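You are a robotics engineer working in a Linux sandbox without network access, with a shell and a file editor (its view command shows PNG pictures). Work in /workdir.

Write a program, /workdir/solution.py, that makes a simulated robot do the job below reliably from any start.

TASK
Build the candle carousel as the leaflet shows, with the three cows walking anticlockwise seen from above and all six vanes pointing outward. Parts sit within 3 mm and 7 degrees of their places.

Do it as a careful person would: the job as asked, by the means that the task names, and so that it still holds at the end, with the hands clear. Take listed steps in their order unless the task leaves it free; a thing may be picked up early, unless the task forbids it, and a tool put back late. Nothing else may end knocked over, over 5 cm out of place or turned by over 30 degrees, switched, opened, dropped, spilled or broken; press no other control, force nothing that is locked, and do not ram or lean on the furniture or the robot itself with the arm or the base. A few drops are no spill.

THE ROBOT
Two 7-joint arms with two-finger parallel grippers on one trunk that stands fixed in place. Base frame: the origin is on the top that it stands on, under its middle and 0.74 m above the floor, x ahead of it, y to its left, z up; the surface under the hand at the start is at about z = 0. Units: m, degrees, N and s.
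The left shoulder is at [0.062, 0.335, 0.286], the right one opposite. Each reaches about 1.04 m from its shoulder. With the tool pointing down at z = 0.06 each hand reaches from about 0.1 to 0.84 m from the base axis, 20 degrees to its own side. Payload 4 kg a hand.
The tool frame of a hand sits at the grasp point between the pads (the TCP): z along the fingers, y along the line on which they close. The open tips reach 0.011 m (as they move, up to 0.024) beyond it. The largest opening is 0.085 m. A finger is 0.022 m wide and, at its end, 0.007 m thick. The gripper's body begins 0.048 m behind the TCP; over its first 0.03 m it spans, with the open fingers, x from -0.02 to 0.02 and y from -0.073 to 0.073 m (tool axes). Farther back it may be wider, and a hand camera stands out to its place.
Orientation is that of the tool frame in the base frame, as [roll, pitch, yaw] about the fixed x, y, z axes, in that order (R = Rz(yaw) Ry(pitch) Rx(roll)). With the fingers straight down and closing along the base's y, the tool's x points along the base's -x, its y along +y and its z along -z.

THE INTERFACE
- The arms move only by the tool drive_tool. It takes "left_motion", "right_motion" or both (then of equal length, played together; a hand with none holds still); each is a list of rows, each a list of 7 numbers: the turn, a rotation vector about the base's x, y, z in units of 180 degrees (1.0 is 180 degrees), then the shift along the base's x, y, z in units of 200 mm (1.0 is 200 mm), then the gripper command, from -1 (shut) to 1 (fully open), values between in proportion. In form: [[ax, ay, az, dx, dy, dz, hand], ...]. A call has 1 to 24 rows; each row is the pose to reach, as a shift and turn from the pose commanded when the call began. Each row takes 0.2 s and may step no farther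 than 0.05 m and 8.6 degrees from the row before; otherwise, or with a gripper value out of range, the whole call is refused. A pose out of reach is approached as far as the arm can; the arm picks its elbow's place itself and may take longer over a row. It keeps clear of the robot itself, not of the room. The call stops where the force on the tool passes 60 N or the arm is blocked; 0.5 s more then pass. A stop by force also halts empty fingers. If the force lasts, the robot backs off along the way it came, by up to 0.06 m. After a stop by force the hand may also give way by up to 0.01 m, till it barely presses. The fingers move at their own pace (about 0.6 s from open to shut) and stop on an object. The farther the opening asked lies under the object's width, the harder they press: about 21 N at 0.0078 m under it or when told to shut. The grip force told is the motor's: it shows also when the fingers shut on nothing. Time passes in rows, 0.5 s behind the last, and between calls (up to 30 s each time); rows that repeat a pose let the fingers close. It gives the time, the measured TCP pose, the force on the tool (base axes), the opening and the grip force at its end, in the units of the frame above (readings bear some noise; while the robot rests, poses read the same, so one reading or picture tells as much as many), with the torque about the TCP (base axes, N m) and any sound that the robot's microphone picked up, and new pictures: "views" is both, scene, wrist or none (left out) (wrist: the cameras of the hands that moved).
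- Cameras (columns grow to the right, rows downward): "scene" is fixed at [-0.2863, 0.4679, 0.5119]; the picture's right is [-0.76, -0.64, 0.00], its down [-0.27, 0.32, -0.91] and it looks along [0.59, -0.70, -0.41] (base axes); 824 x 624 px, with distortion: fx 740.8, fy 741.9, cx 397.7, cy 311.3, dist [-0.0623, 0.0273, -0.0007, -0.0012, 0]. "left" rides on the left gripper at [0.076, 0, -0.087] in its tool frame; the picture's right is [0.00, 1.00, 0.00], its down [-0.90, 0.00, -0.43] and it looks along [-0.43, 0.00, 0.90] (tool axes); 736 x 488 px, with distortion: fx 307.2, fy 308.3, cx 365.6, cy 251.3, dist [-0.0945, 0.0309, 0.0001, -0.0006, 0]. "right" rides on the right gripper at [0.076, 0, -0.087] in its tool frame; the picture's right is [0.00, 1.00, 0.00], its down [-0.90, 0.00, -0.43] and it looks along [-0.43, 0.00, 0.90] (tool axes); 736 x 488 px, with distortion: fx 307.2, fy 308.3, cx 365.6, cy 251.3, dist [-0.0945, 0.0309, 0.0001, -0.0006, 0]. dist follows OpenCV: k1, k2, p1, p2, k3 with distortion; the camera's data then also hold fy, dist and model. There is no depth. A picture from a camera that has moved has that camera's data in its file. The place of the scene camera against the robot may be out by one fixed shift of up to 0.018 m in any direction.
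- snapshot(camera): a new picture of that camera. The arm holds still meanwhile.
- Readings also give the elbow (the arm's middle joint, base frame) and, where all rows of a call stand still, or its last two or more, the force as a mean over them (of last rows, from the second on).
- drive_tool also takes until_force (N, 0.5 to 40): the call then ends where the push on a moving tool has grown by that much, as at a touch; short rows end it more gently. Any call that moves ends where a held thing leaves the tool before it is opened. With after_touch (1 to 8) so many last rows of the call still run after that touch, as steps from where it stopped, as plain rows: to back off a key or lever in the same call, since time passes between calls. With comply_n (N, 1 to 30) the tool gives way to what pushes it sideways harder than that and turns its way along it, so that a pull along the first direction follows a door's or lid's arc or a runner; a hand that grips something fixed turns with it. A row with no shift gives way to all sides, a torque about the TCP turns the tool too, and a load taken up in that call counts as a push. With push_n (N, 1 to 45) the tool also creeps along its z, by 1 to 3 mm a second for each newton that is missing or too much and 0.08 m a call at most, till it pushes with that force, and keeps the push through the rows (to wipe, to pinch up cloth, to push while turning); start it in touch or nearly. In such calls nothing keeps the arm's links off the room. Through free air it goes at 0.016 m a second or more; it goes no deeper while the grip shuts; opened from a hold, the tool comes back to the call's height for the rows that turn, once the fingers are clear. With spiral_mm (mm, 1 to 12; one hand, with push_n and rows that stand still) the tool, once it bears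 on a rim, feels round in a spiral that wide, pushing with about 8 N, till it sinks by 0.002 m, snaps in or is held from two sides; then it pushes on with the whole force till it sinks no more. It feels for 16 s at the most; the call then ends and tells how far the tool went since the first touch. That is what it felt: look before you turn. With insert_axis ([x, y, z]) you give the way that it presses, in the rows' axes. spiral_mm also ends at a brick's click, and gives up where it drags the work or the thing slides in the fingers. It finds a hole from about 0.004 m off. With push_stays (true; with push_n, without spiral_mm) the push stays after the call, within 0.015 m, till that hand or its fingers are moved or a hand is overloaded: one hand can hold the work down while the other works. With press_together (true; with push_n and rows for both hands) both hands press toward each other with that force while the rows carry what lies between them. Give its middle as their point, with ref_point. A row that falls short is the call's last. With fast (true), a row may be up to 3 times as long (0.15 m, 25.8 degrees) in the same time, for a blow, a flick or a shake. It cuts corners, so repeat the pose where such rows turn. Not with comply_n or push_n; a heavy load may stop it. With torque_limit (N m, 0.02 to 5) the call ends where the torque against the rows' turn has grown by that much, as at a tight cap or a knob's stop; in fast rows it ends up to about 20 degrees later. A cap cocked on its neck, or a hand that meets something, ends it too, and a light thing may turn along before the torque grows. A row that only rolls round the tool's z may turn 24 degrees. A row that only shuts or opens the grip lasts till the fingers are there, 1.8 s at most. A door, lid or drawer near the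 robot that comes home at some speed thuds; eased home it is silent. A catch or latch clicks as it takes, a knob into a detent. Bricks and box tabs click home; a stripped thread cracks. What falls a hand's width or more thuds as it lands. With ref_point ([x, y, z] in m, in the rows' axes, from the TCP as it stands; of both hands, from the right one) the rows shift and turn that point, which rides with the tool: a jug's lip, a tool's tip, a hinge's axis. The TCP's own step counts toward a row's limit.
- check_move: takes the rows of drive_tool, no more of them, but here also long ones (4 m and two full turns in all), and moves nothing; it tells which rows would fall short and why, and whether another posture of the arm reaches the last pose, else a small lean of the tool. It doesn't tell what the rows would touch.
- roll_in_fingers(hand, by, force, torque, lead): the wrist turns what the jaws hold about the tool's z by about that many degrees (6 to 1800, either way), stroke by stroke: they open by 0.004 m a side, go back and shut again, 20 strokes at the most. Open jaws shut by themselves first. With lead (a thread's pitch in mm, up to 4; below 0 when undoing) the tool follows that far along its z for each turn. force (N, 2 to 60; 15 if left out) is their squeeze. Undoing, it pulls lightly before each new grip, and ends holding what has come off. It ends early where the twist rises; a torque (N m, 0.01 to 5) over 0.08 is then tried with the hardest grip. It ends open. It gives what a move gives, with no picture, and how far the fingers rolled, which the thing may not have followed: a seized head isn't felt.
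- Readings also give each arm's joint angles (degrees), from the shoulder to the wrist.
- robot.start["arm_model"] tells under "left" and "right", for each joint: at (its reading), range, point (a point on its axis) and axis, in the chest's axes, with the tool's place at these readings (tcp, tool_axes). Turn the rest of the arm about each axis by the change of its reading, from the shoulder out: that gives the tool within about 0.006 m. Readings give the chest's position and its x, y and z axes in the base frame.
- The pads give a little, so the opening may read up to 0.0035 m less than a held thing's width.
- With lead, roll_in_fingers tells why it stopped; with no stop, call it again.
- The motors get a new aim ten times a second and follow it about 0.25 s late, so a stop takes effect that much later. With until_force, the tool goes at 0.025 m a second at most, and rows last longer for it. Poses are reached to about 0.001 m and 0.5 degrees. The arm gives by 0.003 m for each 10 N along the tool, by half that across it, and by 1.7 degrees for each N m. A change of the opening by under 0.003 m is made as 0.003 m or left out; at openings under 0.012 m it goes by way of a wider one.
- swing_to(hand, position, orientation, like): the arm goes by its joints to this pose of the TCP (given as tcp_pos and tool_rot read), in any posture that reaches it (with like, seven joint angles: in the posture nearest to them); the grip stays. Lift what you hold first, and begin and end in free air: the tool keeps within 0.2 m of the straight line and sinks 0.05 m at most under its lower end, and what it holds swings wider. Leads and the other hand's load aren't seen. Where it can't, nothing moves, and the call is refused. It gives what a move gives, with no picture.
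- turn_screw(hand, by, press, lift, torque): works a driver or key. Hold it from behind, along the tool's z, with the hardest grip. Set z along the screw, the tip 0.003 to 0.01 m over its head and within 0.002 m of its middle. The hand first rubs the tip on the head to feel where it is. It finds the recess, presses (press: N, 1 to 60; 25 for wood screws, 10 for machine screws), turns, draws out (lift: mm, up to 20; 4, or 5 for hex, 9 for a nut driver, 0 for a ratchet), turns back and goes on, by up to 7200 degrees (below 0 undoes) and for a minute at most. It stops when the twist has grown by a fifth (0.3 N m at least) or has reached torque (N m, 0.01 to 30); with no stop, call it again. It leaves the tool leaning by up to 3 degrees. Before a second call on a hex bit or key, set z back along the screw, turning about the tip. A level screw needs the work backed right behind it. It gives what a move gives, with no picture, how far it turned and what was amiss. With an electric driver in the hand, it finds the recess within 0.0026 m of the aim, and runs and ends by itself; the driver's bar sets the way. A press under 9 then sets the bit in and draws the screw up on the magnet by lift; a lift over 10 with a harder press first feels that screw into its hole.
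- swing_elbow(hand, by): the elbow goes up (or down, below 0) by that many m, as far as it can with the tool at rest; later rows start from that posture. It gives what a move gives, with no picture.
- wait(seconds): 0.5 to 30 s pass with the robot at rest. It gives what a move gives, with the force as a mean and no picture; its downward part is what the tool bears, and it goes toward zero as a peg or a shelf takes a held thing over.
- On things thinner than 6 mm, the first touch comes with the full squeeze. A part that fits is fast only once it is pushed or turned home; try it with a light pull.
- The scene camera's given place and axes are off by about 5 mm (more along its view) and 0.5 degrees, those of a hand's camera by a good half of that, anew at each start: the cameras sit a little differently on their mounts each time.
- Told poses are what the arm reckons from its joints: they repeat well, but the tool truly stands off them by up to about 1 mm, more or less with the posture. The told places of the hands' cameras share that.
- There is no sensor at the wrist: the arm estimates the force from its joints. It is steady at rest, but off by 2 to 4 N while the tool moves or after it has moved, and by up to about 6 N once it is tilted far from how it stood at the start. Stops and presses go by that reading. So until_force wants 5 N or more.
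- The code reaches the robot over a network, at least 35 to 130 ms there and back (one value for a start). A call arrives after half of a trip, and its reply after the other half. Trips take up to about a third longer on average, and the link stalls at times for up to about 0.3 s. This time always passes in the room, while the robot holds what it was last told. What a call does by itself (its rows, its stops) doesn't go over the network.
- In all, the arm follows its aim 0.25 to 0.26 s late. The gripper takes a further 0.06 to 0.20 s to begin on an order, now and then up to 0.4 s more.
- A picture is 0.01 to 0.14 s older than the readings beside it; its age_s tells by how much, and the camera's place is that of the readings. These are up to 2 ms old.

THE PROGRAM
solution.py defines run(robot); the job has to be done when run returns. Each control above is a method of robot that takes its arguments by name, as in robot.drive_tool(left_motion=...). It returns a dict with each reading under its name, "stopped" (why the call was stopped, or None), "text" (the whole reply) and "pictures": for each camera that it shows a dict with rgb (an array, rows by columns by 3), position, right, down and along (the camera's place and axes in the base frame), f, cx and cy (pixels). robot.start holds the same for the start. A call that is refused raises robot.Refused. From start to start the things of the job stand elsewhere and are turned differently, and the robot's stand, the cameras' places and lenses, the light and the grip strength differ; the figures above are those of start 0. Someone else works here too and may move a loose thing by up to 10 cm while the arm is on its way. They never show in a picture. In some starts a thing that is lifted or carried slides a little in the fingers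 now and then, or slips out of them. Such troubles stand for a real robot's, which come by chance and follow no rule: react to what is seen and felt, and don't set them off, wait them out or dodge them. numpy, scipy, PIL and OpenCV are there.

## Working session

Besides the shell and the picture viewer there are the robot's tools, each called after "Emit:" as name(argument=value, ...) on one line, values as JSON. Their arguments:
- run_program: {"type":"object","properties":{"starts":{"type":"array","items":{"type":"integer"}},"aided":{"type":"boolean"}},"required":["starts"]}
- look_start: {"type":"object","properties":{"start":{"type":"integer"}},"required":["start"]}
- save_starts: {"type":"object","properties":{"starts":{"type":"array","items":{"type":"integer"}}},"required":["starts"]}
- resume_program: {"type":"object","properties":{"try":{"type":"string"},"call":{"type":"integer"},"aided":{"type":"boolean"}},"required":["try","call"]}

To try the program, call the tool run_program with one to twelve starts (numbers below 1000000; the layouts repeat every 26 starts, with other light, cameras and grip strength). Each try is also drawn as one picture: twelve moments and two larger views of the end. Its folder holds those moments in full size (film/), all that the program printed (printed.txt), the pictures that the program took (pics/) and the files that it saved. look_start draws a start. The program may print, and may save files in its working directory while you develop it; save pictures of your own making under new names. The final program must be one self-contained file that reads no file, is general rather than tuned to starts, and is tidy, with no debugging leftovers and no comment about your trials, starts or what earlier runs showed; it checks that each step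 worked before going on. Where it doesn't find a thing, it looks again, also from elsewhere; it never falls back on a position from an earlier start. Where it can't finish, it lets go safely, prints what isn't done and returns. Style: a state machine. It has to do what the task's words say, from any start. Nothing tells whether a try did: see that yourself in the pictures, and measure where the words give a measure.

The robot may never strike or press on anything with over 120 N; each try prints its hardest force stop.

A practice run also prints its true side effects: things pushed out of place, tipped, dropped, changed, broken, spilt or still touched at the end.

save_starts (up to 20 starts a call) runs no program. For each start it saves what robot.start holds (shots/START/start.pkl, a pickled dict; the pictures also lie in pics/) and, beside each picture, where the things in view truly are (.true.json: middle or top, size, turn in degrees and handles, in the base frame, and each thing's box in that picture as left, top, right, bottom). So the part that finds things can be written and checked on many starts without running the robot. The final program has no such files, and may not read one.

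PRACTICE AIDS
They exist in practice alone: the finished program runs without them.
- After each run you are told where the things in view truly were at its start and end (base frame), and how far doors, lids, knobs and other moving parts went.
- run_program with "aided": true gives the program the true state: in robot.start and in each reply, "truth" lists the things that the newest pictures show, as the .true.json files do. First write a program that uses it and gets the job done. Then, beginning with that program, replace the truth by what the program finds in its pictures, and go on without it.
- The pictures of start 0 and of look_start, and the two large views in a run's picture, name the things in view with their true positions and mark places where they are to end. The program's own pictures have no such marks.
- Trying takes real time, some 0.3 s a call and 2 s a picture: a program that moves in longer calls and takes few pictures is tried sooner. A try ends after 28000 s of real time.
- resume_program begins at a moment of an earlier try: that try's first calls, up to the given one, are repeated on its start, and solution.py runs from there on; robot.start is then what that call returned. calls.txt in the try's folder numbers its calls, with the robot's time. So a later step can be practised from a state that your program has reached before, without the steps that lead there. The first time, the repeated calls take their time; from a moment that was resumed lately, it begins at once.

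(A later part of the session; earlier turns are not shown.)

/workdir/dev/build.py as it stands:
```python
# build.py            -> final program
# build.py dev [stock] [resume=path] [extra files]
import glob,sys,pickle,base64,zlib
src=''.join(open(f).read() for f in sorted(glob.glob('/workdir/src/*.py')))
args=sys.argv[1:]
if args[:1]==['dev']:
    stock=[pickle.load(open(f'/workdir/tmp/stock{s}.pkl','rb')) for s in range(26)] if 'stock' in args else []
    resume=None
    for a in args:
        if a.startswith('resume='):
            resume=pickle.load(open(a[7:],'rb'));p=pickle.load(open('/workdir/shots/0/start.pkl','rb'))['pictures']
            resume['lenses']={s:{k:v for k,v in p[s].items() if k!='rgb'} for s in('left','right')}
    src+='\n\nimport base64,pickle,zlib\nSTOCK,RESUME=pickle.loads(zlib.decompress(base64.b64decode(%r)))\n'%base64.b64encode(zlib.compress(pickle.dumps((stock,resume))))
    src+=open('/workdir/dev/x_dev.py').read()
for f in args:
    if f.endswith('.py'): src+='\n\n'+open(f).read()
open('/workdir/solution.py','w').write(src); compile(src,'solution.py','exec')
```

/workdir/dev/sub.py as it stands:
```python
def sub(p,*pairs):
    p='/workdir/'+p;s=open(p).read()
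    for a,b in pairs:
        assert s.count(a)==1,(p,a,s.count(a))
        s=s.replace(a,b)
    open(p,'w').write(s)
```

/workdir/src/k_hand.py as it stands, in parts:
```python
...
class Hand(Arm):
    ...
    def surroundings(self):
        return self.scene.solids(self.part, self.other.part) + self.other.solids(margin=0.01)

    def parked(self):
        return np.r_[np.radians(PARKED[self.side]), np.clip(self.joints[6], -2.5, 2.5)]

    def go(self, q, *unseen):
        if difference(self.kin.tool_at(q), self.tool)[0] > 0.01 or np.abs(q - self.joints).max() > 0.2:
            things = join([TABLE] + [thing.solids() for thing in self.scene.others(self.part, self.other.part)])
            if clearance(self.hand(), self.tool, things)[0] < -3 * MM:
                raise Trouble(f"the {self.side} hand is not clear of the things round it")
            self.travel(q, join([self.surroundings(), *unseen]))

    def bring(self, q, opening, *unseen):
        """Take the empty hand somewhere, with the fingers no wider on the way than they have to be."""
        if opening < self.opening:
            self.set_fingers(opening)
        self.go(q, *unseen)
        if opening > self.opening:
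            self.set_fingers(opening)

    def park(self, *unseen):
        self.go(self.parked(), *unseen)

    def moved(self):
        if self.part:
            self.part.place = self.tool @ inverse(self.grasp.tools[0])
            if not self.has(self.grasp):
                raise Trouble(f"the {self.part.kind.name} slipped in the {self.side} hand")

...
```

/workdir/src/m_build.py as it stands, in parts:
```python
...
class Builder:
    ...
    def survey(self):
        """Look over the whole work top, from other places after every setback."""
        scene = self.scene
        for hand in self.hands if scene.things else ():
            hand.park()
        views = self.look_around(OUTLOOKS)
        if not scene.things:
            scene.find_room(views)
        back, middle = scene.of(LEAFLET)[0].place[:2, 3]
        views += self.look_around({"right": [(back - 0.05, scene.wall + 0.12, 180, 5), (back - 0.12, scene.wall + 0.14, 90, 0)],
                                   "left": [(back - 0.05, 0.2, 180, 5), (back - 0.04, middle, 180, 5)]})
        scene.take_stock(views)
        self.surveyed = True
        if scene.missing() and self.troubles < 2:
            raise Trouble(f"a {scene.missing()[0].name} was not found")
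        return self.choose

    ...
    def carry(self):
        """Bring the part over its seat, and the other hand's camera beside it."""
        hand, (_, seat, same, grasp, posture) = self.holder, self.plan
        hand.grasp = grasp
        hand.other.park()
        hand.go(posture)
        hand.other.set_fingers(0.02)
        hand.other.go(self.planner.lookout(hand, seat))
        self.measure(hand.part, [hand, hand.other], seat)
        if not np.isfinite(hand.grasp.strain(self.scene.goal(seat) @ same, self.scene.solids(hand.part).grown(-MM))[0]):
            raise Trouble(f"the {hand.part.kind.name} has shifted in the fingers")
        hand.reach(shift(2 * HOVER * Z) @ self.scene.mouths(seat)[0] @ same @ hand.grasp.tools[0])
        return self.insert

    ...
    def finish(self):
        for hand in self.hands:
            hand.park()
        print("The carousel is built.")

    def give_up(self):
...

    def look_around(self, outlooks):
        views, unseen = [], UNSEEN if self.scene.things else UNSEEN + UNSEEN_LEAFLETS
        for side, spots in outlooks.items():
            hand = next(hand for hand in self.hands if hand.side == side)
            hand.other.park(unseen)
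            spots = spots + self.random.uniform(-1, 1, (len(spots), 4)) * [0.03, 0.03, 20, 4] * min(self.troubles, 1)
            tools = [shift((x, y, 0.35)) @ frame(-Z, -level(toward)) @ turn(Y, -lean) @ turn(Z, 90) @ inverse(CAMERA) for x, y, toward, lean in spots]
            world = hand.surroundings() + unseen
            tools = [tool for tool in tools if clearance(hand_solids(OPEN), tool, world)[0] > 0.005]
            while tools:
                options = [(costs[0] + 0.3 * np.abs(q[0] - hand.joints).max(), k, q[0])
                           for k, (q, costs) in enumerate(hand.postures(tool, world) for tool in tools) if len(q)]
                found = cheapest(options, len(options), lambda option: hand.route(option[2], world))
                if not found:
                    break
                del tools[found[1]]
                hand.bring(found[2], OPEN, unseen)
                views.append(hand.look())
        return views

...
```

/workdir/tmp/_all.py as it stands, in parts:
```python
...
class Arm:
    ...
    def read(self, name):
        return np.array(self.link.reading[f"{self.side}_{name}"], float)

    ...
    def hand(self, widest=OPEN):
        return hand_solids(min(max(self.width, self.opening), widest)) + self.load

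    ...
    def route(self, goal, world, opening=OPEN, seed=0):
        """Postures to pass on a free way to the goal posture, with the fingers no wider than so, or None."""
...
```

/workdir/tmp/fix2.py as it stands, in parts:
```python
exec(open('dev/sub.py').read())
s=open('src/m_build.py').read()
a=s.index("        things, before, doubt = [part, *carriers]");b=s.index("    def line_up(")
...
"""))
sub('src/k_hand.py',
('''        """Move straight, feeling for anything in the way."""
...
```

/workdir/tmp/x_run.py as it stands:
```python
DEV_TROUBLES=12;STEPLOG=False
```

```bash
cd /workdir && cat > tmp/ed.py <<'EOF'
exec(open('dev/sub.py').read())
sub('src/k_hand.py',
('''    def moved(self):
''','''    def make_room(self):
        """Park the other arm, after this one if this one is in its way."""
        if self.other.route(self.other.parked(), self.other.surroundings()) is None:
            self.park()
        self.other.park()

    def moved(self):
'''))
sub('src/m_build.py',
('''        for hand in self.hands if scene.things else ():
            hand.park()
''','''        if scene.things:
            self.park_both()
'''),
('''        hand.grasp = grasp
        hand.other.park()
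''','''        hand.grasp = grasp
        hand.make_room()
'''),
('''        hand.other.park()
        hand.go(self.plan.posture)
''','''        hand.make_room()
        hand.go(self.plan.posture)
'''),
('''        for hand in self.hands:
            hand.park()
        print("The carousel is built.")
''','''        self.park_both()
        print("The carousel is built.")
'''),
('''    def look_around(self, outlooks):
''','''    def park_both(self):
        self.hands[1].make_room()
        self.hands[1].park()

    def look_around(self, outlooks):
'''),
('''        hand.other.park()
        hand.bring(posture, opening)
''','''        hand.make_room()
        hand.bring(posture, opening)
'''))
EOF
python3 tmp/ed.py && python3 dev/build.py dev tmp/x_run.py; cat tmp/t_yaw.py
```

```text
import pickle,glob,sys,numpy as np
for d in sorted(glob.glob(f'runs/{sys.argv[1]}_start*')):
    out=[];last=None
    for f in sorted(glob.glob(d+'/state*.pkl')):
        s=pickle.load(open(f,'rb'));T=s['things'];B={T[j][0]:T[j][1] for i,j in s['built'].items()}
        if 'platter' not in B or len(s['built'])==last and s['name']!='finish': continue
        last=len(s['built']);base=[t for n,t in T if n=='base'][0]
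        y=lambda t:np.degrees(np.arctan2(*(np.linalg.inv(base)@t)[[1,0],0]))
        out.append(f"{last}:{(y(B['platter'])-30+30)%60-30:.1f}"+(f"/{(y(B['hub'])+30)%60-30:.1f}" if 'hub' in B else ''))
    print(d[-7:],*out)
```

```bash
cd /workdir && diff -r tmp/src_bak5 src; python3 tmp/t_yaw.py 018; python3 tmp/t_yaw.py 017
```

```text
diff -r tmp/src_bak5/k_hand.py src/k_hand.py
46a47,52
>     def make_room(self):
>         """Park the other arm, after this one if this one is in its way."""
>         if self.other.route(self.other.parked(), self.other.surroundings()) is None:
>             self.park()
>         self.other.park()
> 
diff -r tmp/src_bak5/l_plan.py src/l_plan.py
288c288
<             wish += 3 * (way @ own_sight) ** 2 + elevation / 50 + sum(way @ before > 0.9 for before in earlier)
---
>             wish += 3 * (way @ own_sight) ** 2 + elevation / (12 if part.kind is HUB else 50) + sum(way @ before > 0.9 for before in earlier)
diff -r tmp/src_bak5/m_build.py src/m_build.py
45,46c45,46
<         for hand in self.hands if scene.things else ():
<             hand.park()
---
>         if scene.things:
>             self.park_both()
135c135
<         hand.other.park()
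---
>         hand.make_room()
168c168
<         hand.other.park()
---
>         hand.make_room()
199,200c199
<         for hand in self.hands:
<             hand.park()
---
>         self.park_both()
216a216,219
>     def park_both(self):
>         self.hands[1].make_room()
>         self.hands[1].park()
> 
239c242
<         hand.other.park()
---
>         hand.make_room()
247c250
<         """Find a part that lies near its believed place, and make sure that it is not the other way round."""
---
>         """Find a part that lies near its believed place, and make sure that it is not the other way round or on another face."""
248a252,257
> 
>         def better(place, margin):
>             found = Thing(part.kind, place)
>             track([found], [Belief(place, degrees, metres, shift(found.middle))], views, others)
>             return found if merit(found) > merit(best) + margin else best
> 
250,252c259,262
<             found = Thing(part.kind, (best or part).place @ twin)
<             track([found], [Belief(found.place, degrees, metres, shift(found.middle))], views, others)
<             best = found if merit(found) > merit(best) + 0.15 else best
---
>             best = better((best or part).place @ twin, 0.15)
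>         if part.kind in (COW, VANE) and best.support < 0.7:
>             rolled = recognise(part.kind, anyhow(part.kind, part.middle, 0.01), views, others, 6000)
>             best = better(rolled.place, 0.1) if rolled else best
253a264
>             self.scene.things.remove(part)
263c274
<         spin = 5 if part.kind in (COW, VANE) else 0.2
---
>         play = {COW: (1, 1, 5), VANE: (1, 1, 5), HUB: (0.3, 0.3, 0.2)}.get(part.kind, (1, 1, 0.2))
266,267c277,278
<             beliefs = [holder.belief(doubt * (1 + afresh * self.setbacks)) if holder else Belief(part.place, 3, 1.5 * MM, shift(part.middle))]
<             beliefs += [Belief(thing.place, (0.2, 0.2, 1) if thing.kind is BASE else (1, 1, spin), min(doubt, 1) * MM) for thing in carriers]
---
>             beliefs = [holder.belief(doubt * (1 + afresh * self.setbacks)) if holder else Belief(part.place, 4, 1.5 * MM)]
>             beliefs += [Belief(thing.place, (0.2, 0.2, 1) if thing.kind is BASE else play, min(doubt, 1) * MM) for thing in carriers]
start54 1:-0.3 2:-0.8 3:-1.1 4:-1.3 5:-1.3 6:-1.3 7:-1.3 8:-1.3 9:-1.4 10:-1.4/-1.0 11:-1.4/-1.4 12:-1.4/-1.4 13:-1.4/-0.6 14:-1.4/-0.9 15:-1.4/-1.2 16:-1.4/-1.3 16:-1.5/-1.2
start55 1:-0.2 2:-0.8 3:-0.5 4:0.6 5:0.6 6:0.6 7:0.6 8:0.6 9:0.5 10:0.5/0.3 11:0.5/-2.3 12:0.5/-2.4 13:0.5/-2.4 14:0.5/-2.1 15:0.5/-2.4 16:-0.3/-2.9 16:-0.1/-2.0
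start56 1:-0.4 2:0.1 3:-0.6 4:-0.7 5:-0.7 6:-0.7 7:-0.7 8:-0.7 9:-0.6 10:-0.5/-0.4 11:-0.5/-0.4 12:-0.5/-0.3 13:-0.5/-0.1 14:-0.5/-0.9 15:-0.5/-0.4 16:-0.5/0.2 16:-0.5/0.5
start59 1:0.0 2:-0.1 3:-0.1 4:0.3 5:0.3 6:0.3 7:0.3 8:0.3 9:0.2 10:0.2/0.1 11:0.2/-1.4 12:0.1/-1.9 13:0.1/-2.1 14:0.1/-2.5 15:0.1/-2.5 16:0.1/-3.4 16:0.6/-3.0
start64 1:0.2 2:0.2 3:0.3 4:-0.8 5:-0.8 6:-0.8 7:-0.8 8:-0.8 9:-0.9 10:-0.9/-1.1 11:-0.9/-0.8 12:-0.9/-0.3 13:-0.9/0.2 14:-0.9/0.2 15:-0.9/0.7 16:-0.9/0.1 16:-2.0/0.5
start65 1:-0.1 2:0.3 3:-3.9 4:-5.0 5:-5.0 6:-5.0 7:-5.0 8:-5.0 9:-5.0 10:-5.0/-4.7 11:-5.0/-5.1 12:-5.0/-5.2 13:-5.0/-4.9 14:-5.0/-4.2 15:-3.7/-4.0 16:-3.7/-4.0 16:-4.0/-4.3
start66 1:0.0 2:0.2 3:-7.3 4:-6.8 5:-6.8 6:-6.8 7:-6.8 8:-6.8 9:-6.8 10:-6.9/-6.9 11:-6.9/-7.4 12:-6.9/-6.7 13:-6.9/-6.9 14:-6.9/-7.1 15:-7.0/-8.0 16:-7.0/-8.1 16:-6.3/-7.8
start67 1:0.5 2:0.6 3:0.5 4:1.5 5:1.5 6:1.5 7:1.5 8:1.5 9:1.5 10:1.5/1.4 11:1.5/1.5 12:1.5/2.1 13:1.5/1.9 14:1.5/2.8 15:1.5/3.0 16:1.9/3.5
start69 1:0.3 2:0.7 3:0.4 4:-0.2 5:-0.2 6:-0.2 7:-0.2 8:-0.2 9:-0.2 10:-0.1/0.2 11:-0.1/-0.6 12:-0.1/-0.4 13:0.6/-0.5 14:0.6/-0.4 15:0.6/1.0 16:0.6/0.8 16:0.8/0.9
start70 1:-0.3 2:0.1 3:-0.9 4:-0.6 5:-0.6 6:-0.6 7:-0.6 8:-0.6 9:-0.7 10:-0.7/-0.7 11:-1.3/0.1 12:-1.3/0.1 13:-1.3/2.1 14:-1.3/1.4 15:-1.7/-0.6 16:-1.7/-0.5 16:-1.9/-0.4
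start71 1:0.2 2:0.2 3:-0.0 4:0.9 5:0.9 6:0.9 7:0.9 8:0.9 9:0.9 10:0.8/0.8 11:0.8/0.6 12:0.8/-0.1 13:0.8/0.1 14:0.8/0.5 15:0.8/0.0 16:0.8/0.1 16:-0.3/0.2
start72 1:0.1 2:-0.2 3:-0.3 4:0.1 5:0.1 6:0.1 7:0.1 8:0.1 9:0.1 10:0.2/0.3 11:0.2/0.5 12:0.2/1.4 13:0.2/1.3 14:0.7/1.5 15:0.7/1.6 16:0.7/1.5 16:0.5/2.2
start26 1:-0.4 2:-0.2 3:-0.3 4:-0.3 5:-0.3 6:-0.3 7:-0.3 8:-0.3 9:-1.1 10:0.1/0.7 11:0.1/0.2 12:0.1/-0.8 13:0.1/-1.7 14:0.1/-2.0 15:0.1/-2.2 16:0.1/-1.8 16:-0.2/-1.3
start27 1:0.2 2:0.1 3:0.4 4:0.3 5:0.3 6:0.3 7:0.3 8:0.3 9:0.7 10:0.5/0.8 11:0.5/0.0 12:0.5/0.2 13:0.5/-0.3 14:0.5/-0.1 15:0.5/-0.3 16:0.4/0.6 16:0.9/1.3
start30 1:0.1
start31 1:0.3 2:0.3 3:0.5 4:0.2 5:0.2 6:0.2 7:0.2 8:0.2 9:1.1 10:-0.1/-0.2 11:-0.1/-0.6 12:-0.1/-1.2 13:-0.1/-1.5 14:-0.1/-0.5 15:-0.1/-0.4 16:-0.1/0.4 16:0.0/0.2
start32 1:0.1 2:-0.6 3:-1.2 4:-1.1 5:-1.1 6:-1.1 7:-1.1 8:-2.9 9:-0.7 10:-1.0/-2.5 11:-1.0/-3.0 12:-1.0/-4.3 13:-1.0/-4.9 14:-1.0/-4.6 15:-1.0/-4.8 16:-2.0/-5.0 16:-2.9/-5.4
start34 1:0.2 2:0.4 3:0.0 4:0.1 5:0.1 6:0.1 7:0.1 8:0.1 9:0.1 10:0.4/0.8 11:0.4/0.3 12:0.4/0.8 13:0.4/0.8 14:0.4/-1.3 15:0.4/-1.3 16:0.4/-1.5 16:0.6/-1.1
start35 1:-0.3 2:-2.6 3:0.3 4:0.7 5:0.7 6:0.7 7:0.7 8:0.7 9:0.0 10:1.3/1.3 11:1.3/1.3 12:1.3/0.8 13:1.3/0.4 14:1.3/0.8 15:1.3/-0.4 16:1.3/0.6 16:0.8/0.4
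start36 1:0.3 2:0.4 3:0.5 4:-0.4 5:-0.4 6:-0.4 7:-0.4 8:-0.4 9:1.1 10:4.2/2.0 11:4.2/2.1 12:4.2/2.7 13:4.2/2.4 14:4.2/2.1 15:4.2/2.2 16:-1.3/2.7 16:-0.0/3.4
start37 1:-0.1 2:-0.4 3:-1.3 4:-0.2 5:-0.2 6:-0.2 7:-0.2 8:-0.2 9:2.0 10:7.6/6.7 11:7.6/6.8 12:7.6/7.5 13:7.6/7.7 14:7.6/7.5 15:7.6/6.3 16:7.6/6.0 16:-3.1/6.1
start42 1:-0.3 2:0.7 3:0.3 4:0.4 5:0.4 6:0.4 7:0.4 8:0.4 9:1.5 10:1.3/1.7 11:1.3/1.7 12:25.7/1.0 13:25.7/0.8 14:25.7/-0.2 15:25.7/-0.9 16:25.7/-1.2 16:25.3/-0.8
start47 1:-0.2 2:0.0 3:-0.5
start49 1:-0.0 2:0.4 3:1.0 4:0.7 5:0.7 6:0.7 7:0.7 8:0.7 9:0.7 10:2.8/2.4 11:2.8/2.3 12:2.8/3.0 13:2.8/3.0 14:2.8/3.4 15:2.8/2.9 16:2.8/3.0 16:2.7/3.1
```

View /workdir/runs/018_start66/film.png

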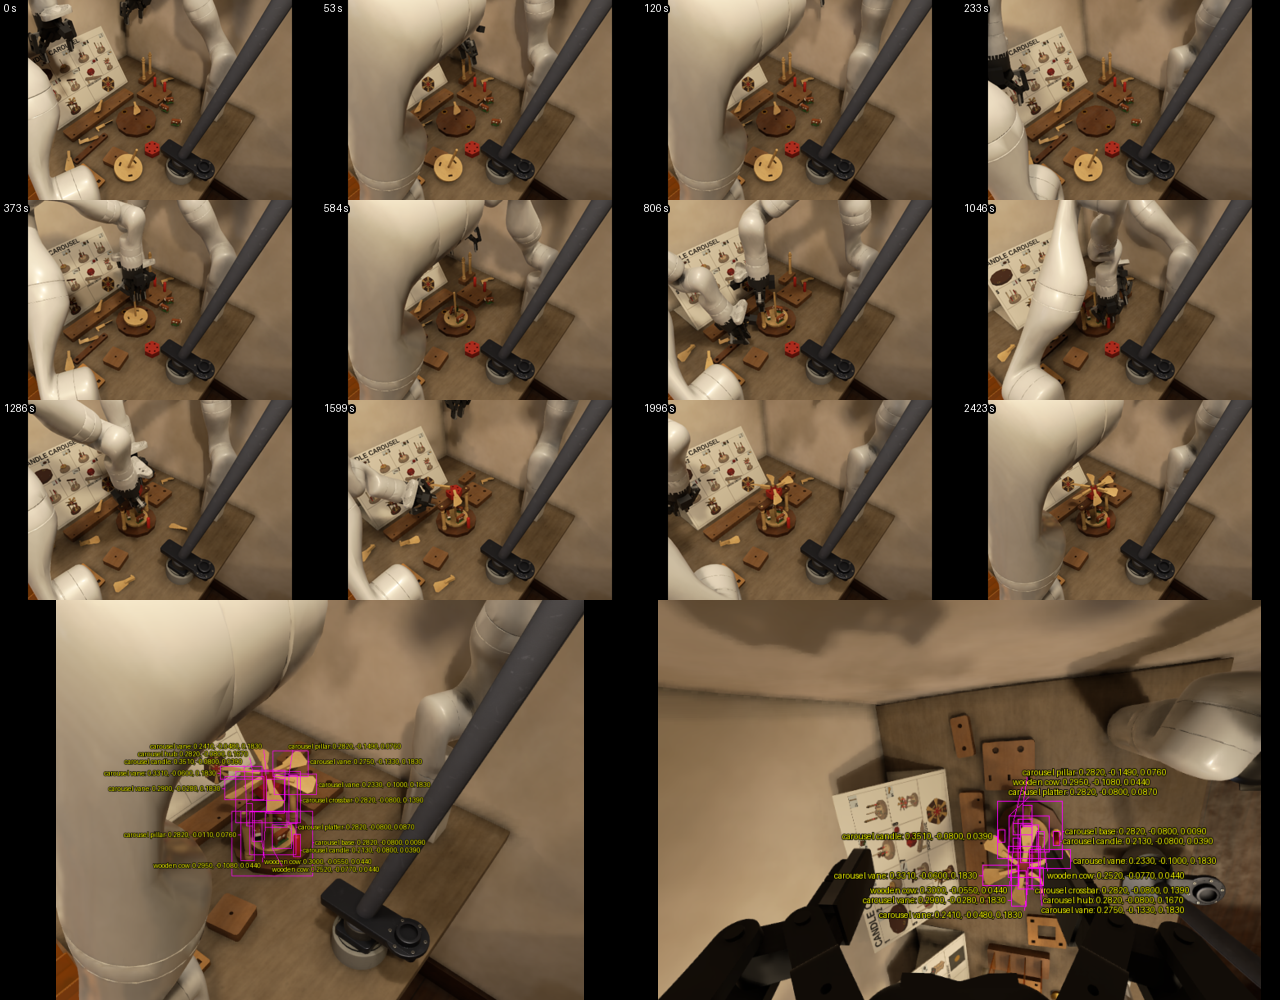

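```bash
cd /workdir && ls runs/018_start66/film; python3 - <<'EOF'
import json,glob
f=sorted(glob.glob('shots/0/pics/*.true.json'));print(f)
d=json.load(open(f[0]))
print(str(d)[:2500])
EOF
```

```text
00_0s.png
01_53s.png
02_120s.png
03_233s.png
04_373s.png
05_584s.png
06_806s.png
07_1046s.png
08_1286s.png
09_1599s.png
10_1996s.png
11_2423s.png
['shots/0/pics/000_left.true.json', 'shots/0/pics/000_right.true.json', 'shots/0/pics/000_scene.true.json']
{'time_s': 0.0, 'things': [{'name': 'carousel base', 'centre': [0.292, -0.096, 0.009], 'size': [0.166, 0.166, 0.018], 'yaw': -92.0, 'tilt': 0, 'foot_top_z': [0.0, 0.018], 'box': [155, -5, 281, 32]}, {'name': 'carousel platter', 'centre': [0.295, 0.171, 0.084], 'size': [0.099, 0.099, 0.158], 'yaw': -106.0, 'tilt': 10, 'foot_top_z': [-0.006, 0.174]}, {'name': 'wooden cow', 'centre': [0.391, -0.397, 0.02], 'size': [0.044, 0.014, 0.04], 'yaw': 27.0, 'tilt': 0, 'foot_top_z': [0.0, 0.04]}, {'name': 'wooden cow', 'centre': [0.168, -0.295, 0.016], 'size': [0.044, 0.014, 0.04], 'yaw': -176.0, 'tilt': 67, 'foot_top_z': [-0.012, 0.044]}, {'name': 'wooden cow', 'centre': [0.353, 0.017, 0.007], 'size': [0.044, 0.014, 0.04], 'yaw': -49.0, 'tilt': 92, 'foot_top_z': [-0.001, 0.014], 'box': [309, -6, 350, 31]}, {'name': 'carousel pillar', 'centre': [0.41, -0.244, 0.082], 'size': [0.018, 0.018, 0.137], 'yaw': -90.0, 'tilt': 0, 'foot_top_z': [0.013, 0.15], 'box': [-26, 29, 100, 74]}, {'name': 'carousel candle', 'centre': [0.233, -0.302, 0.045], 'size': [0.014, 0.014, 0.066], 'yaw': -90.0, 'tilt': 0, 'foot_top_z': [0.012, 0.078]}, {'name': 'carousel pillar', 'centre': [0.41, -0.3, 0.082], 'size': [0.018, 0.018, 0.137], 'yaw': -90.0, 'tilt': 0, 'foot_top_z': [0.013, 0.15], 'box': [-24, 53, 51, 75]}, {'name': 'carousel candle', 'centre': [0.293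, -0.301, 0.045], 'size': [0.014, 0.014, 0.066], 'yaw': -90.0, 'tilt': 0, 'foot_top_z': [0.012, 0.078]}, {'name': 'carousel crossbar', 'centre': [0.338, 0.145, 0.006], 'size': [0.164, 0.024, 0.012], 'yaw': -80.0, 'tilt': 0, 'foot_top_z': [0.0, 0.012], 'box': [371, -6, 474, 15]}, {'name': 'carousel hub', 'centre': [0.106, -0.077, 0.013], 'size': [0.054, 0.062, 0.025], 'yaw': -100.0, 'tilt': 0, 'foot_top_z': [0.0, 0.025]}, {'name': 'carousel vane', 'centre': [0.444, 0.142, 0.029], 'size': [0.077, 0.033, 0.029], 'yaw': 0.0, 'tilt': 0, 'foot_top_z': [0.015, 0.044], 'box': [425, 51, 458, 131]}, {'name': 'carousel vane', 'centre': [0.426, 0.218, 0.01], 'size': [0.077, 0.033, 0.029], 'yaw': -169.0, 'tilt': 75, 'foot_top_z': [-0.013, 0.033], 'box': [486, 39, 522, 117]}, {'name': 'carousel vane', 'centre': [0.439, -0.034, 0.029], 'size': [0.077, 0.033, 0.029], 'yaw': -169.0, 'tilt': 0, 'foot_top_z': [0.015, 0.044], 'box': [252, 47, 297, 127]}, {'name': 'carousel vane', 'centre': [0.183, -0.119, 0.01], 'size': [0.077, 0.033, 0.029], 'yaw': 76.0, 'tilt': 75, 'foot_top_z': [-0.013, 0.033]}, {'name': 'carousel vane', 'centre': [0.444, -0.11, 0.029], '
```

```bash
cd /workdir && for s in 65 66; do echo == $s; grep -E "cow|CARRY seat [123] |RELEASE|TROUBLE|SURVEY" runs/018_start$s/log.txt | grep -v -E "PICK|sight|PASS_ON" | awk '/CARRY seat/{c++} c>=1' | head -42 | cut -c1-200 | sed -E 's/ [0-9]+s [0-9]+r\]/]/'; done
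```

```text
== 65
[158] CARRY seat 1 cost 0.34 w42 o56 z[-0.01  0.27 -0.96] x[ 0.   -0.96 -0.27] tip[ 3.31 -3.43 15.39]
[167]   measure 2 cow (-0.2 -0.0 0.1 / 0.2 -0.0 -0.1) s0.72/c0.57 parent (-0.0 -1.5 0.3 / -0.0 -0.1 0.2) s0.89 | off (1.4 0.4 28.4 / 0.5 0.1 -0.0)
[170]   measure 2 cow (0.2 0.1 0.5 / 0.3 0.2 0.4) s0.73/c0.53 parent (0.2 0.2 0.2 / -0.0 -0.0 -0.0) s0.89 | off (-0.1 0.4 17.2 / 0.3 0.4 0.3)
[173]    fine 2 cow (-0.1 -0.1 -0.5 / -0.3 -0.1 -0.1) s0.72/c0.00 parent (-0.1 -0.1 0.1 / 0.1 0.0 0.0) s0.89 | off (0.1 -0.3 12.9 / -0.1 -0.1 0.2)
[176]    fine 2 cow (0.1 0.2 -0.0 / 0.1 0.0 0.0) s0.72/c0.00 parent (0.0 0.0 -0.0 / -0.1 -0.0 0.1) s0.88 | off (0.0 -0.3 12.7 / 0.1 -0.2 0.2)
[190]   ENTER cow 0 [0. 0. 0.] IN (-0.1 -1.0 -0.3 / 0.1 -0.1 0.2)
[190] RELEASE 
[194]   measure 2 cow (-0.2 1.0 0.6 / -0.0 -0.3 -0.0) s0.76/c0.52 parent (0.1 -0.0 -0.1 / 0.0 -0.0 0.1) s0.91 | off (-0.3 0.1 0.4 / 0.1 -0.4 0.1)
[208]   measure 1 cow (1.4 -0.5 3.5 / 0.2 -6.8 0.9) s0.77/c-0.10
[208] CARRY seat 3 cost 1.20 w12 o16 z[ 0.39 -0.01 -0.92] x[ 0.92 -0.01  0.39] tip[-6.96  0.25 12.24]
[214]   measure 2 cow (0.8 -0.6 0.1 / -0.1 -0.6 -0.4) s0.76/c0.06 parent (-0.1 0.6 0.1 / -0.2 0.1 -0.1) s0.88 | off (1.3 -1.0 139.6 / 0.2 -0.6 -0.5)
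[218]   measure 2 cow (1.6 0.1 -2.1 / -0.5 3.5 0.6) s0.63/c-0.20 parent (-0.2 -0.3 0.6 / -0.1 0.1 0.1) s0.85 | off (1.0 0.3 14.3 / -0.3 3.4 0.5)
[221]    fine 2 cow (-0.6 0.1 -0.0 / -0.0 0.5 0.3) s0.63/c0.00 parent (-0.3 0.1 -0.2 / 0.1 0.0 0.0) s0.88 | off (-0.2 0.2 13.2 / -0.2 0.4 0.2)
[225]   ENTER cow 0 [0. 0. 0.] rim (0.9 0.5 12.6 / -0.2 0.5 0.3)
[227]   measure 2 cow (-0.0 -0.5 0.2 / 0.1 -0.3 0.0) s0.69/c-0.17 parent (0.2 -0.0 -0.2 / -0.1 -0.0 -1.3) s0.86 | off (1.4 -0.1 12.9 / 0.0 0.3 1.6)
[230]    fine 2 cow (0.5 -0.1 0.1 / -0.1 -0.3 0.3) s0.61/c0.00 parent (-0.1 -0.0 -0.0 / 0.1 0.0 0.1) s0.87 | off (-0.3 0.5 13.8 / -0.0 -0.1 0.3)
[233]    fine 2 cow (-0.1 -0.3 -0.3 / -0.2 0.6 0.1) s0.62/c0.00 parent (-0.0 -0.1 -0.1 / 0.0 0.0 -0.0) s0.87 | off (-0.3 -0.0 12.9 / -0.3 0.5 0.4)
[237]   ENTER cow 0 [0. 0. 0.] rim (-0.4 0.0 12.9 / -0.3 0.5 0.4)
[239]   measure 2 cow (1.8 0.1 1.3 / 0.7 -1.8 -0.4) s0.66/c-0.17 parent (-0.1 -0.3 0.1 / -0.0 -0.0 -1.6) s0.89 | off (2.2 0.5 14.1 / 0.5 -1.3 1.7)
[242]    fine 2 cow (-2.2 0.6 -1.2 / -0.5 1.5 0.2) s0.60/c-0.30 parent (0.2 0.4 0.0 / 0.1 -0.0 0.1) s0.88 | off (-1.5 -0.3 12.5 / -1.0 1.1 -0.1) s0.60/c-0.30+0.88 s0.62/c-0.30+0.89
[245]    fine 2 cow (0.3 0.1 0.1 / 0.7 -0.1 -0.4) s0.61/c0.00 parent (-0.2 -0.1 -0.1 / -0.1 0.0 0.2) s0.88 | off (0.2 1.6 12.6 / 1.0 0.1 -0.8)
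[248]    fine 2 cow (0.4 0.2 0.0 / -0.3 -0.2 0.3) s0.62/c0.00 parent (0.1 0.1 0.1 / 0.0 -0.0 -0.3) s0.88 | off (0.9 0.8 12.9 / -0.1 -0.3 0.7)
[251]    fine 2 cow (1.7 -0.2 1.4 / 0.4 -2.0 0.7) s0.59/c-0.14 parent (-0.1 -0.2 0.1 / -0.0 -0.0 -0.0) s0.88 | off (2.3 0.7 14.1 / 0.3 -1.8 0.9) s0.59/c-0.14+0.88 s0.56/c-0.25+0.88
[254]    fine 2 cow (-2.2 -0.2 -1.5 / 0.0 2.0 0.1) s0.63/c-0.16 parent (0.1 -0.0 -0.3 / 0.1 -0.1 0.2) s0.90 | off (-2.0 1.0 12.4 / -0.2 1.6 -0.2) s0.63/c-0.16+0.90
[257]   ENTER cow 0 [0.52 0.47 0.  ] rim (-2.4 0.7 12.0 / -0.3 1.6 -0.1)
[259]   measure 2 cow (-3.7 0.0 -2.6 / 0.5 3.8 -1.5) s0.68/c-0.27 parent (-0.0 -0.1 0.0 / -0.2 0.0 -1.1) s0.89 | off (-5.6 0.7 9.3 / 0.3 5.5 -0.4)
[262]    fine 2 cow (-0.3 0.4 -0.3 / -0.1 1.2 0.1) s0.67/c0.00 parent (0.2 0.3 0.1 / 0.0 0.0 -0.0) s0.87 | off (-0.7 -0.3 12.7 / -0.1 1.3 -0.1)
[265]    fine 2 cow (-0.3 -0.0 0.0 / -0.2 -0.5 -0.2) s0.70/c0.00 parent (-0.1 -0.1 0.1 / 0.0 -0.0 0.0) s0.88 | off (-0.5 -0.6 13.3 / -0.2 -0.0 0.1)
[279]   ENTER cow 0 [-0.52 -0.47  0.  ] IN (-1.3 -0.7 -0.7 / -0.1 -0.1 0.2)
[279] RELEASE 
[283]   measure 2 cow (1.1 0.7 0.3 / 0.2 0.0 -0.7) s0.73/c0.41 parent (-0.1 -0.1 -0.4 / 0.2 0.0 -0.3) s0.90 | off (0.0 0.1 0.1 / -0.1 -0.2 -0.3)
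[298]   measure 1 cow (-3.5 -0.7 -2.1 / -0.8 3.1 1.7) s0.69/c0.14
[306]   measure 2 cow (2.8 0.6 2.3 / 0.1 -2.0 -0.1) s0.79/c0.36
[309]   measure 2 cow (0.9 -0.7 -0.1 / -0.2 0.2 -0.4) s0.79/c0.39
[314]   measure 1 cow (0.8 -0.4 -0.6 / -0.1 -1.7 -0.3) s0.64/c0.29
[319]   measure 2 cow (-0.8 -0.7 0.3 / 0.8 0.5 -0.5) s0.68/c0.30
[322]   measure 2 cow (-0.8 1.1 1.6 / 0.9 0.5 0.0) s0.70/c0.39
[327]   measure 1 cow (-0.1 0.1 -0.7 / 0.2 0.0 0.4) s0.75/c0.58
[327] CARRY seat 2 cost 0.53 w42 o56 z[ 0.    0.25 -0.97] x[-0.01 -0.97 -0.25] tip[ 2.2  -3.11 15.92]
[338]   measure 2 cow (-0.1 0.0 -0.2 / -1.1 0.1 0.0) s0.76/c0.16 parent (0.1 -2.0 -0.4 / -0.2 -0.1 0.2) s0.89 | off (-1.0 -1.1 28.6 / -1.1 0.1 -0.1)
[341]   measure 2 cow (-0.1 -0.3 0.1 / -0.7 -0.2 0.0) s0.75/c0.17 parent (-0.1 0.3 -0.3 / 0.9 0.5 -0.2) s0.74 | off (0.4 -0.8 16.9 / 0.4 -0.4 0.2)
[344]    fine 2 cow (-0.0 0.7 -0.7 / 0.8 -0.1 0.2) s0.64/c0.00 parent (0.0 0.2 0.4 / -0.3 -0.2 0.3) s0.61 | off (-0.5 1.4 12.1 / 0.4 -0.2 0.1)
== 66
[197] CARRY seat 2 cost 0.36 w42 o56 z[ 0.    0.25 -0.97] x[-0.01 -0.97 -0.25] tip[ 1.84 -3.62 15.25]
[204]   measure 2 cow (0.1 -0.5 0.5 / -1.0 -0.7 -0.8) s0.69/c0.13 parent (0.2 0.5 0.4 / 0.0 0.1 -0.0) s0.92 | off (0.5 -0.5 28.8 / -0.8 -0.4 -0.9)
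[207]   measure 2 cow (-0.2 0.1 -0.0 / -0.1 0.2 0.1) s0.71/c-0.05 parent (0.0 0.0 0.1 / -0.1 -0.0 0.0) s0.90 | off (-0.1 -0.2 17.5 / -0.4 0.3 0.2)
[210]    fine 2 cow (0.0 0.2 0.2 / 0.2 -0.2 0.1) s0.71/c0.00 parent (0.0 -0.2 0.0 / -0.0 -0.0 0.0) s0.91 | off (0.2 0.6 12.5 / 0.2 -0.2 0.2)
[213]    fine 2 cow (0.3 -0.3 -0.1 / 0.0 -0.2 -0.0) s0.72/c0.00 parent (0.1 0.1 0.0 / -0.0 0.0 -0.0) s0.92 | off (-0.4 -0.1 12.8 / 0.2 -0.4 -0.2)
[216]    fine 2 cow (-0.2 0.1 0.1 / 0.1 0.2 -0.1) s0.71/c0.00 parent (-0.1 -0.1 0.1 / 0.0 -0.0 0.1) s0.91 | off (0.4 0.4 12.8 / 0.3 -0.2 -0.4)
[219]    fine 2 cow (-0.1 0.4 -0.3 / 0.6 0.0 -0.0) s0.68/c0.00 parent (-0.1 0.0 -0.1 / 0.0 0.0 -0.0) s0.92 | off (-0.1 0.5 13.1 / 0.9 -0.1 0.2)
[222]    fine 2 cow (0.1 -0.2 0.0 / -0.9 -0.1 0.1) s0.71/c0.00 parent (0.1 -0.1 -0.1 / -0.0 -0.0 -0.1) s0.90 | off (-0.1 0.3 13.1 / 0.0 -0.2 0.3)
[235]   ENTER cow 0 [0. 0. 0.] IN (0.6 -0.5 0.6 / -0.3 0.0 0.3)
[235] RELEASE 
[239]   measure 2 cow (-0.6 0.3 0.1 / 0.0 -0.2 -0.0) s0.72/c0.45 parent (-0.2 0.4 0.2 / 0.1 0.1 0.2) s0.93 | off (-0.1 0.2 0.4 / -0.2 -0.2 0.1)
[248]   measure 1 cow (-0.2 0.0 0.1 / 0.4 0.5 -0.1) s0.79/c0.53
[248] CARRY seat 3 cost 0.62 w42 o56 z[ 0.01  0.25 -0.97] x[ 0.   -0.97 -0.25] tip[ 2.61  1.11 18.9 ]
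[255]   measure 2 cow (-0.2 -0.4 -0.3 / -0.7 0.2 -0.4) s0.76/c0.30 parent (-0.7 -0.5 -0.1 / 0.0 -0.1 -0.0) s0.92 | off (0.4 1.0 29.1 / -0.7 0.2 -0.5)
[258]   measure 2 cow (-0.1 0.2 -0.1 / -0.3 -0.1 -0.0) s0.77/c0.07 parent (0.1 0.3 -0.1 / 0.1 -0.0 -0.1) s0.90 | off (-0.1 -0.0 17.1 / -0.4 -0.3 0.1)
[261]    fine 2 cow (-0.3 0.1 0.0 / 0.3 0.1 -0.0) s0.75/c0.00 parent (-0.0 0.1 -0.2 / -0.0 0.0 0.0) s0.90 | off (-0.1 0.3 12.9 / 0.5 -0.1 0.0)
[262] TROUBLE the cow slipped in the left hand
[264] SURVEY 
[329]   measure 1 cow (-0.8 -0.1 0.6 / 0.7 2.8 -0.2) s0.75/c0.07
[329] CARRY seat 3 cost 1.73 w12 o16 z[ 0.54 -0.01 -0.84] x[0.84 0.01 0.54] tip[ 1.84  0.42 19.04]
[337]   measure 2 cow (0.8 0.3 2.1 / -1.0 -2.6 0.3) s0.78/c-0.07 parent (-0.3 0.5 0.0 / -0.2 -0.1 0.2) s0.88 | off (1.9 -0.6 140.6 / -0.9 -2.7 0.2)
[341]   measure 2 cow (0.4 -0.0 -0.9 / -0.2 -0.4 0.6) s0.76/c0.07 parent (-0.1 -0.1 0.2 / 0.1 -0.1 -0.0) s0.86 | off (0.6 0.3 16.2 / -0.4 -0.7 0.8)
[344]    fine 2 cow (0.2 -0.1 0.2 / -0.0 0.1 -0.2) s0.74/c0.00 parent (0.0 -0.2 -0.0 / -0.0 -0.0 0.1) s0.87 | off (-0.6 -0.2 12.7 / 0.2 0.4 -0.3)
[347]    fine 2 cow (0.0 -0.2 -0.0 / -0.3 -0.0 -0.0) s0.75/c0.00 parent (-0.0 -0.0 0.1 / -0.0 0.0 -0.0) s0.87 | off (0.1 0.2 12.6 / -0.4 0.2 -0.3)
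[361]   ENTER cow 0 [0. 0. 0.] IN (0.1 -1.0 -0.2 / -0.6 0.1 -0.4)
[361] RELEASE 
[365]   measure 2 cow (0.0 0.6 0.7 / -0.2 -0.7 -1.0) s0.78/c0.56 parent (0.2 -0.1 -0.0 / 0.0 0.0 -0.3) s0.89 | off (0.0 -0.4 0.4 / -0.8 -0.6 -1.0)
[376]   measure 1 cow (-2.7 -0.7 1.4 / 0.9 10.0 -0.1) s0.79/c0.39
[376] CARRY seat 1 cost 1.63 w40 o56 z[ 0.17  0.24 -0.96] x[ 0.04 -0.97 -0.24] tip[ 1.1   5.7  21.78]
[383]   measure 2 cow (0.7 1.0 -0.7 / 0.6 0.4 0.1) s0.78/c0.47 parent (0.2 0.1 0.1 / 0.0 -0.1 0.2) s0.89 | off (0.1 0.9 78.4 / 0.7 0.6 -0.1)
[386]   measure 2 cow (-0.3 -0.4 0.6 / -0.2 0.1 -0.2) s0.76/c0.43 parent (-0.1 -0.2 -0.0 / -0.0 0.1 -0.1) s0.88 | off (0.2 -0.1 17.3 / -0.2 0.3 -0.3)
[389]    fine 2 cow (0.3 0.1 -0.3 / 0.7 -0.2 0.1) s0.76/c0.00 parent (0.1 0.1 -0.1 / 0.0 -0.0 0.2) s0.86 | off (-0.6 0.2 13.1 / 0.8 -0.4 0.0)
[392]    fine 2 cow (0.2 0.2 0.2 / -0.1 -0.1 0.0) s0.76/c0.00 parent (-0.2 -0.1 0.2 / 0.0 -0.0 -0.1) s0.86 | off (-0.0 -0.2 12.9 / 0.2 -0.4 0.2)
[405]   ENTER cow 0 [0. 0. 0.] IN (-0.0 -0.6 0.3 / 0.2 -0.4 0.2)
[405] RELEASE 
[409]   measure 2 cow (-0.4 0.6 -0.1 / -0.8 0.4 -0.1) s0.78/c0.55 parent (0.1 0.2 -0.1 / 0.0 0.0 0.2) s0.89 | off (-0.7 0.1 0.3 / -0.6 -0.0 -0.1)
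[463] RELEASE 
[512] RELEASE 
[565] RELEASE 
[614] RELEASE 
[763] RELEASE 
[928] TROUBLE the hub does not go in
```

```bash
cd /workdir && cat src/a_geometry.py | sed -n 1,115p
```

```text
import collections
import contextlib
import functools
import itertools
import math

import cv2
import numpy as np
from scipy import ndimage
from scipy.optimize import least_squares
from scipy.spatial import ConvexHull, cKDTree
from scipy.spatial.transform import Rotation

MM = 0.001
X, Y, Z = np.eye(3)


# ------------------------------------------------------------------ rigid motions

def unit(v):
    v = np.asarray(v, float)
    return v / np.maximum(np.linalg.norm(v, axis=-1, keepdims=True), 1e-12)


def norm(v):
    return np.linalg.norm(v, axis=-1)


def pose(rotation=None, position=(0, 0, 0)):
    out = np.eye(4)
    if rotation is not None:
        out[:3, :3] = rotation
    out[:3, 3] = position
    return out


def shift(position):
    return pose(None, position)


def turn(axis, degrees):
    return pose(Rotation.from_rotvec(unit(axis) * math.radians(degrees)).as_matrix())


def twist(step):
    """The motion made of a rotation vector and a shift."""
    return pose(cv2.Rodrigues(np.array(step[:3], float))[0], step[3:6])


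def twists(steps):
    out = np.tile(np.eye(4), (len(steps), 1, 1))
    out[:, :3, :3], out[:, :3, 3] = Rotation.from_rotvec(steps[:, :3]).as_matrix(), steps[:, 3:]
    return out


def about(point, motion):
    """The motion carried out about a point instead of the origin."""
    return shift(point) @ motion @ shift(-np.asarray(point))


def frame(z, x, position=(0, 0, 0)):
    """The pose with this z axis and an x axis as near to the given one as can be."""
    z = unit(z)
    x = unit(x - z * np.dot(x, z))
    return pose(np.stack([x, np.cross(z, x), z], 1), position)


def inverse(t):
    return pose(t[:3, :3].T, -t[:3, :3].T @ t[:3, 3])


def apply(t, points):
    return np.asarray(points) @ t[:3, :3].T + t[:3, 3]


def rotation_vector(t):
    return Rotation.from_matrix(t[..., :3, :3]).as_rotvec()


def angle_between(a, b):
    return math.degrees(math.acos(np.clip(np.dot(unit(a), unit(b)), -1, 1)))


def difference(a, b):
    """Distance and angle in degrees between two poses."""
    return norm(a[:3, 3] - b[:3, 3]), math.degrees(norm(rotation_vector(a @ inverse(b))))


def between(a, b, share):
    step = rotation_vector(b @ inverse(a)) * share
    return pose(cv2.Rodrigues(step)[0] @ a[:3, :3], a[:3, 3] + share * (b[:3, 3] - a[:3, 3]))


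def heading(direction):
    return math.degrees(math.atan2(direction[1], direction[0]))


def level(degrees):
    return np.array([math.cos(math.radians(degrees)), math.sin(math.radians(degrees)), 0.0])


def upright(position, degrees=0.0):
    return shift(position) @ turn(Z, degrees)


def align(a, b):
    """The smallest turn that takes direction a to direction b."""
    axis = np.cross(unit(a), unit(b))
    if norm(axis) < 1e-9:
        return np.eye(4) if np.dot(a, b) > 0 else turn(np.cross(a, [0.3, 0.5, 0.8]), 180)
    return turn(axis, angle_between(a, b))


def wrapped(angle, period=360.0):
    return (angle + period / 2) % period - period / 2
```

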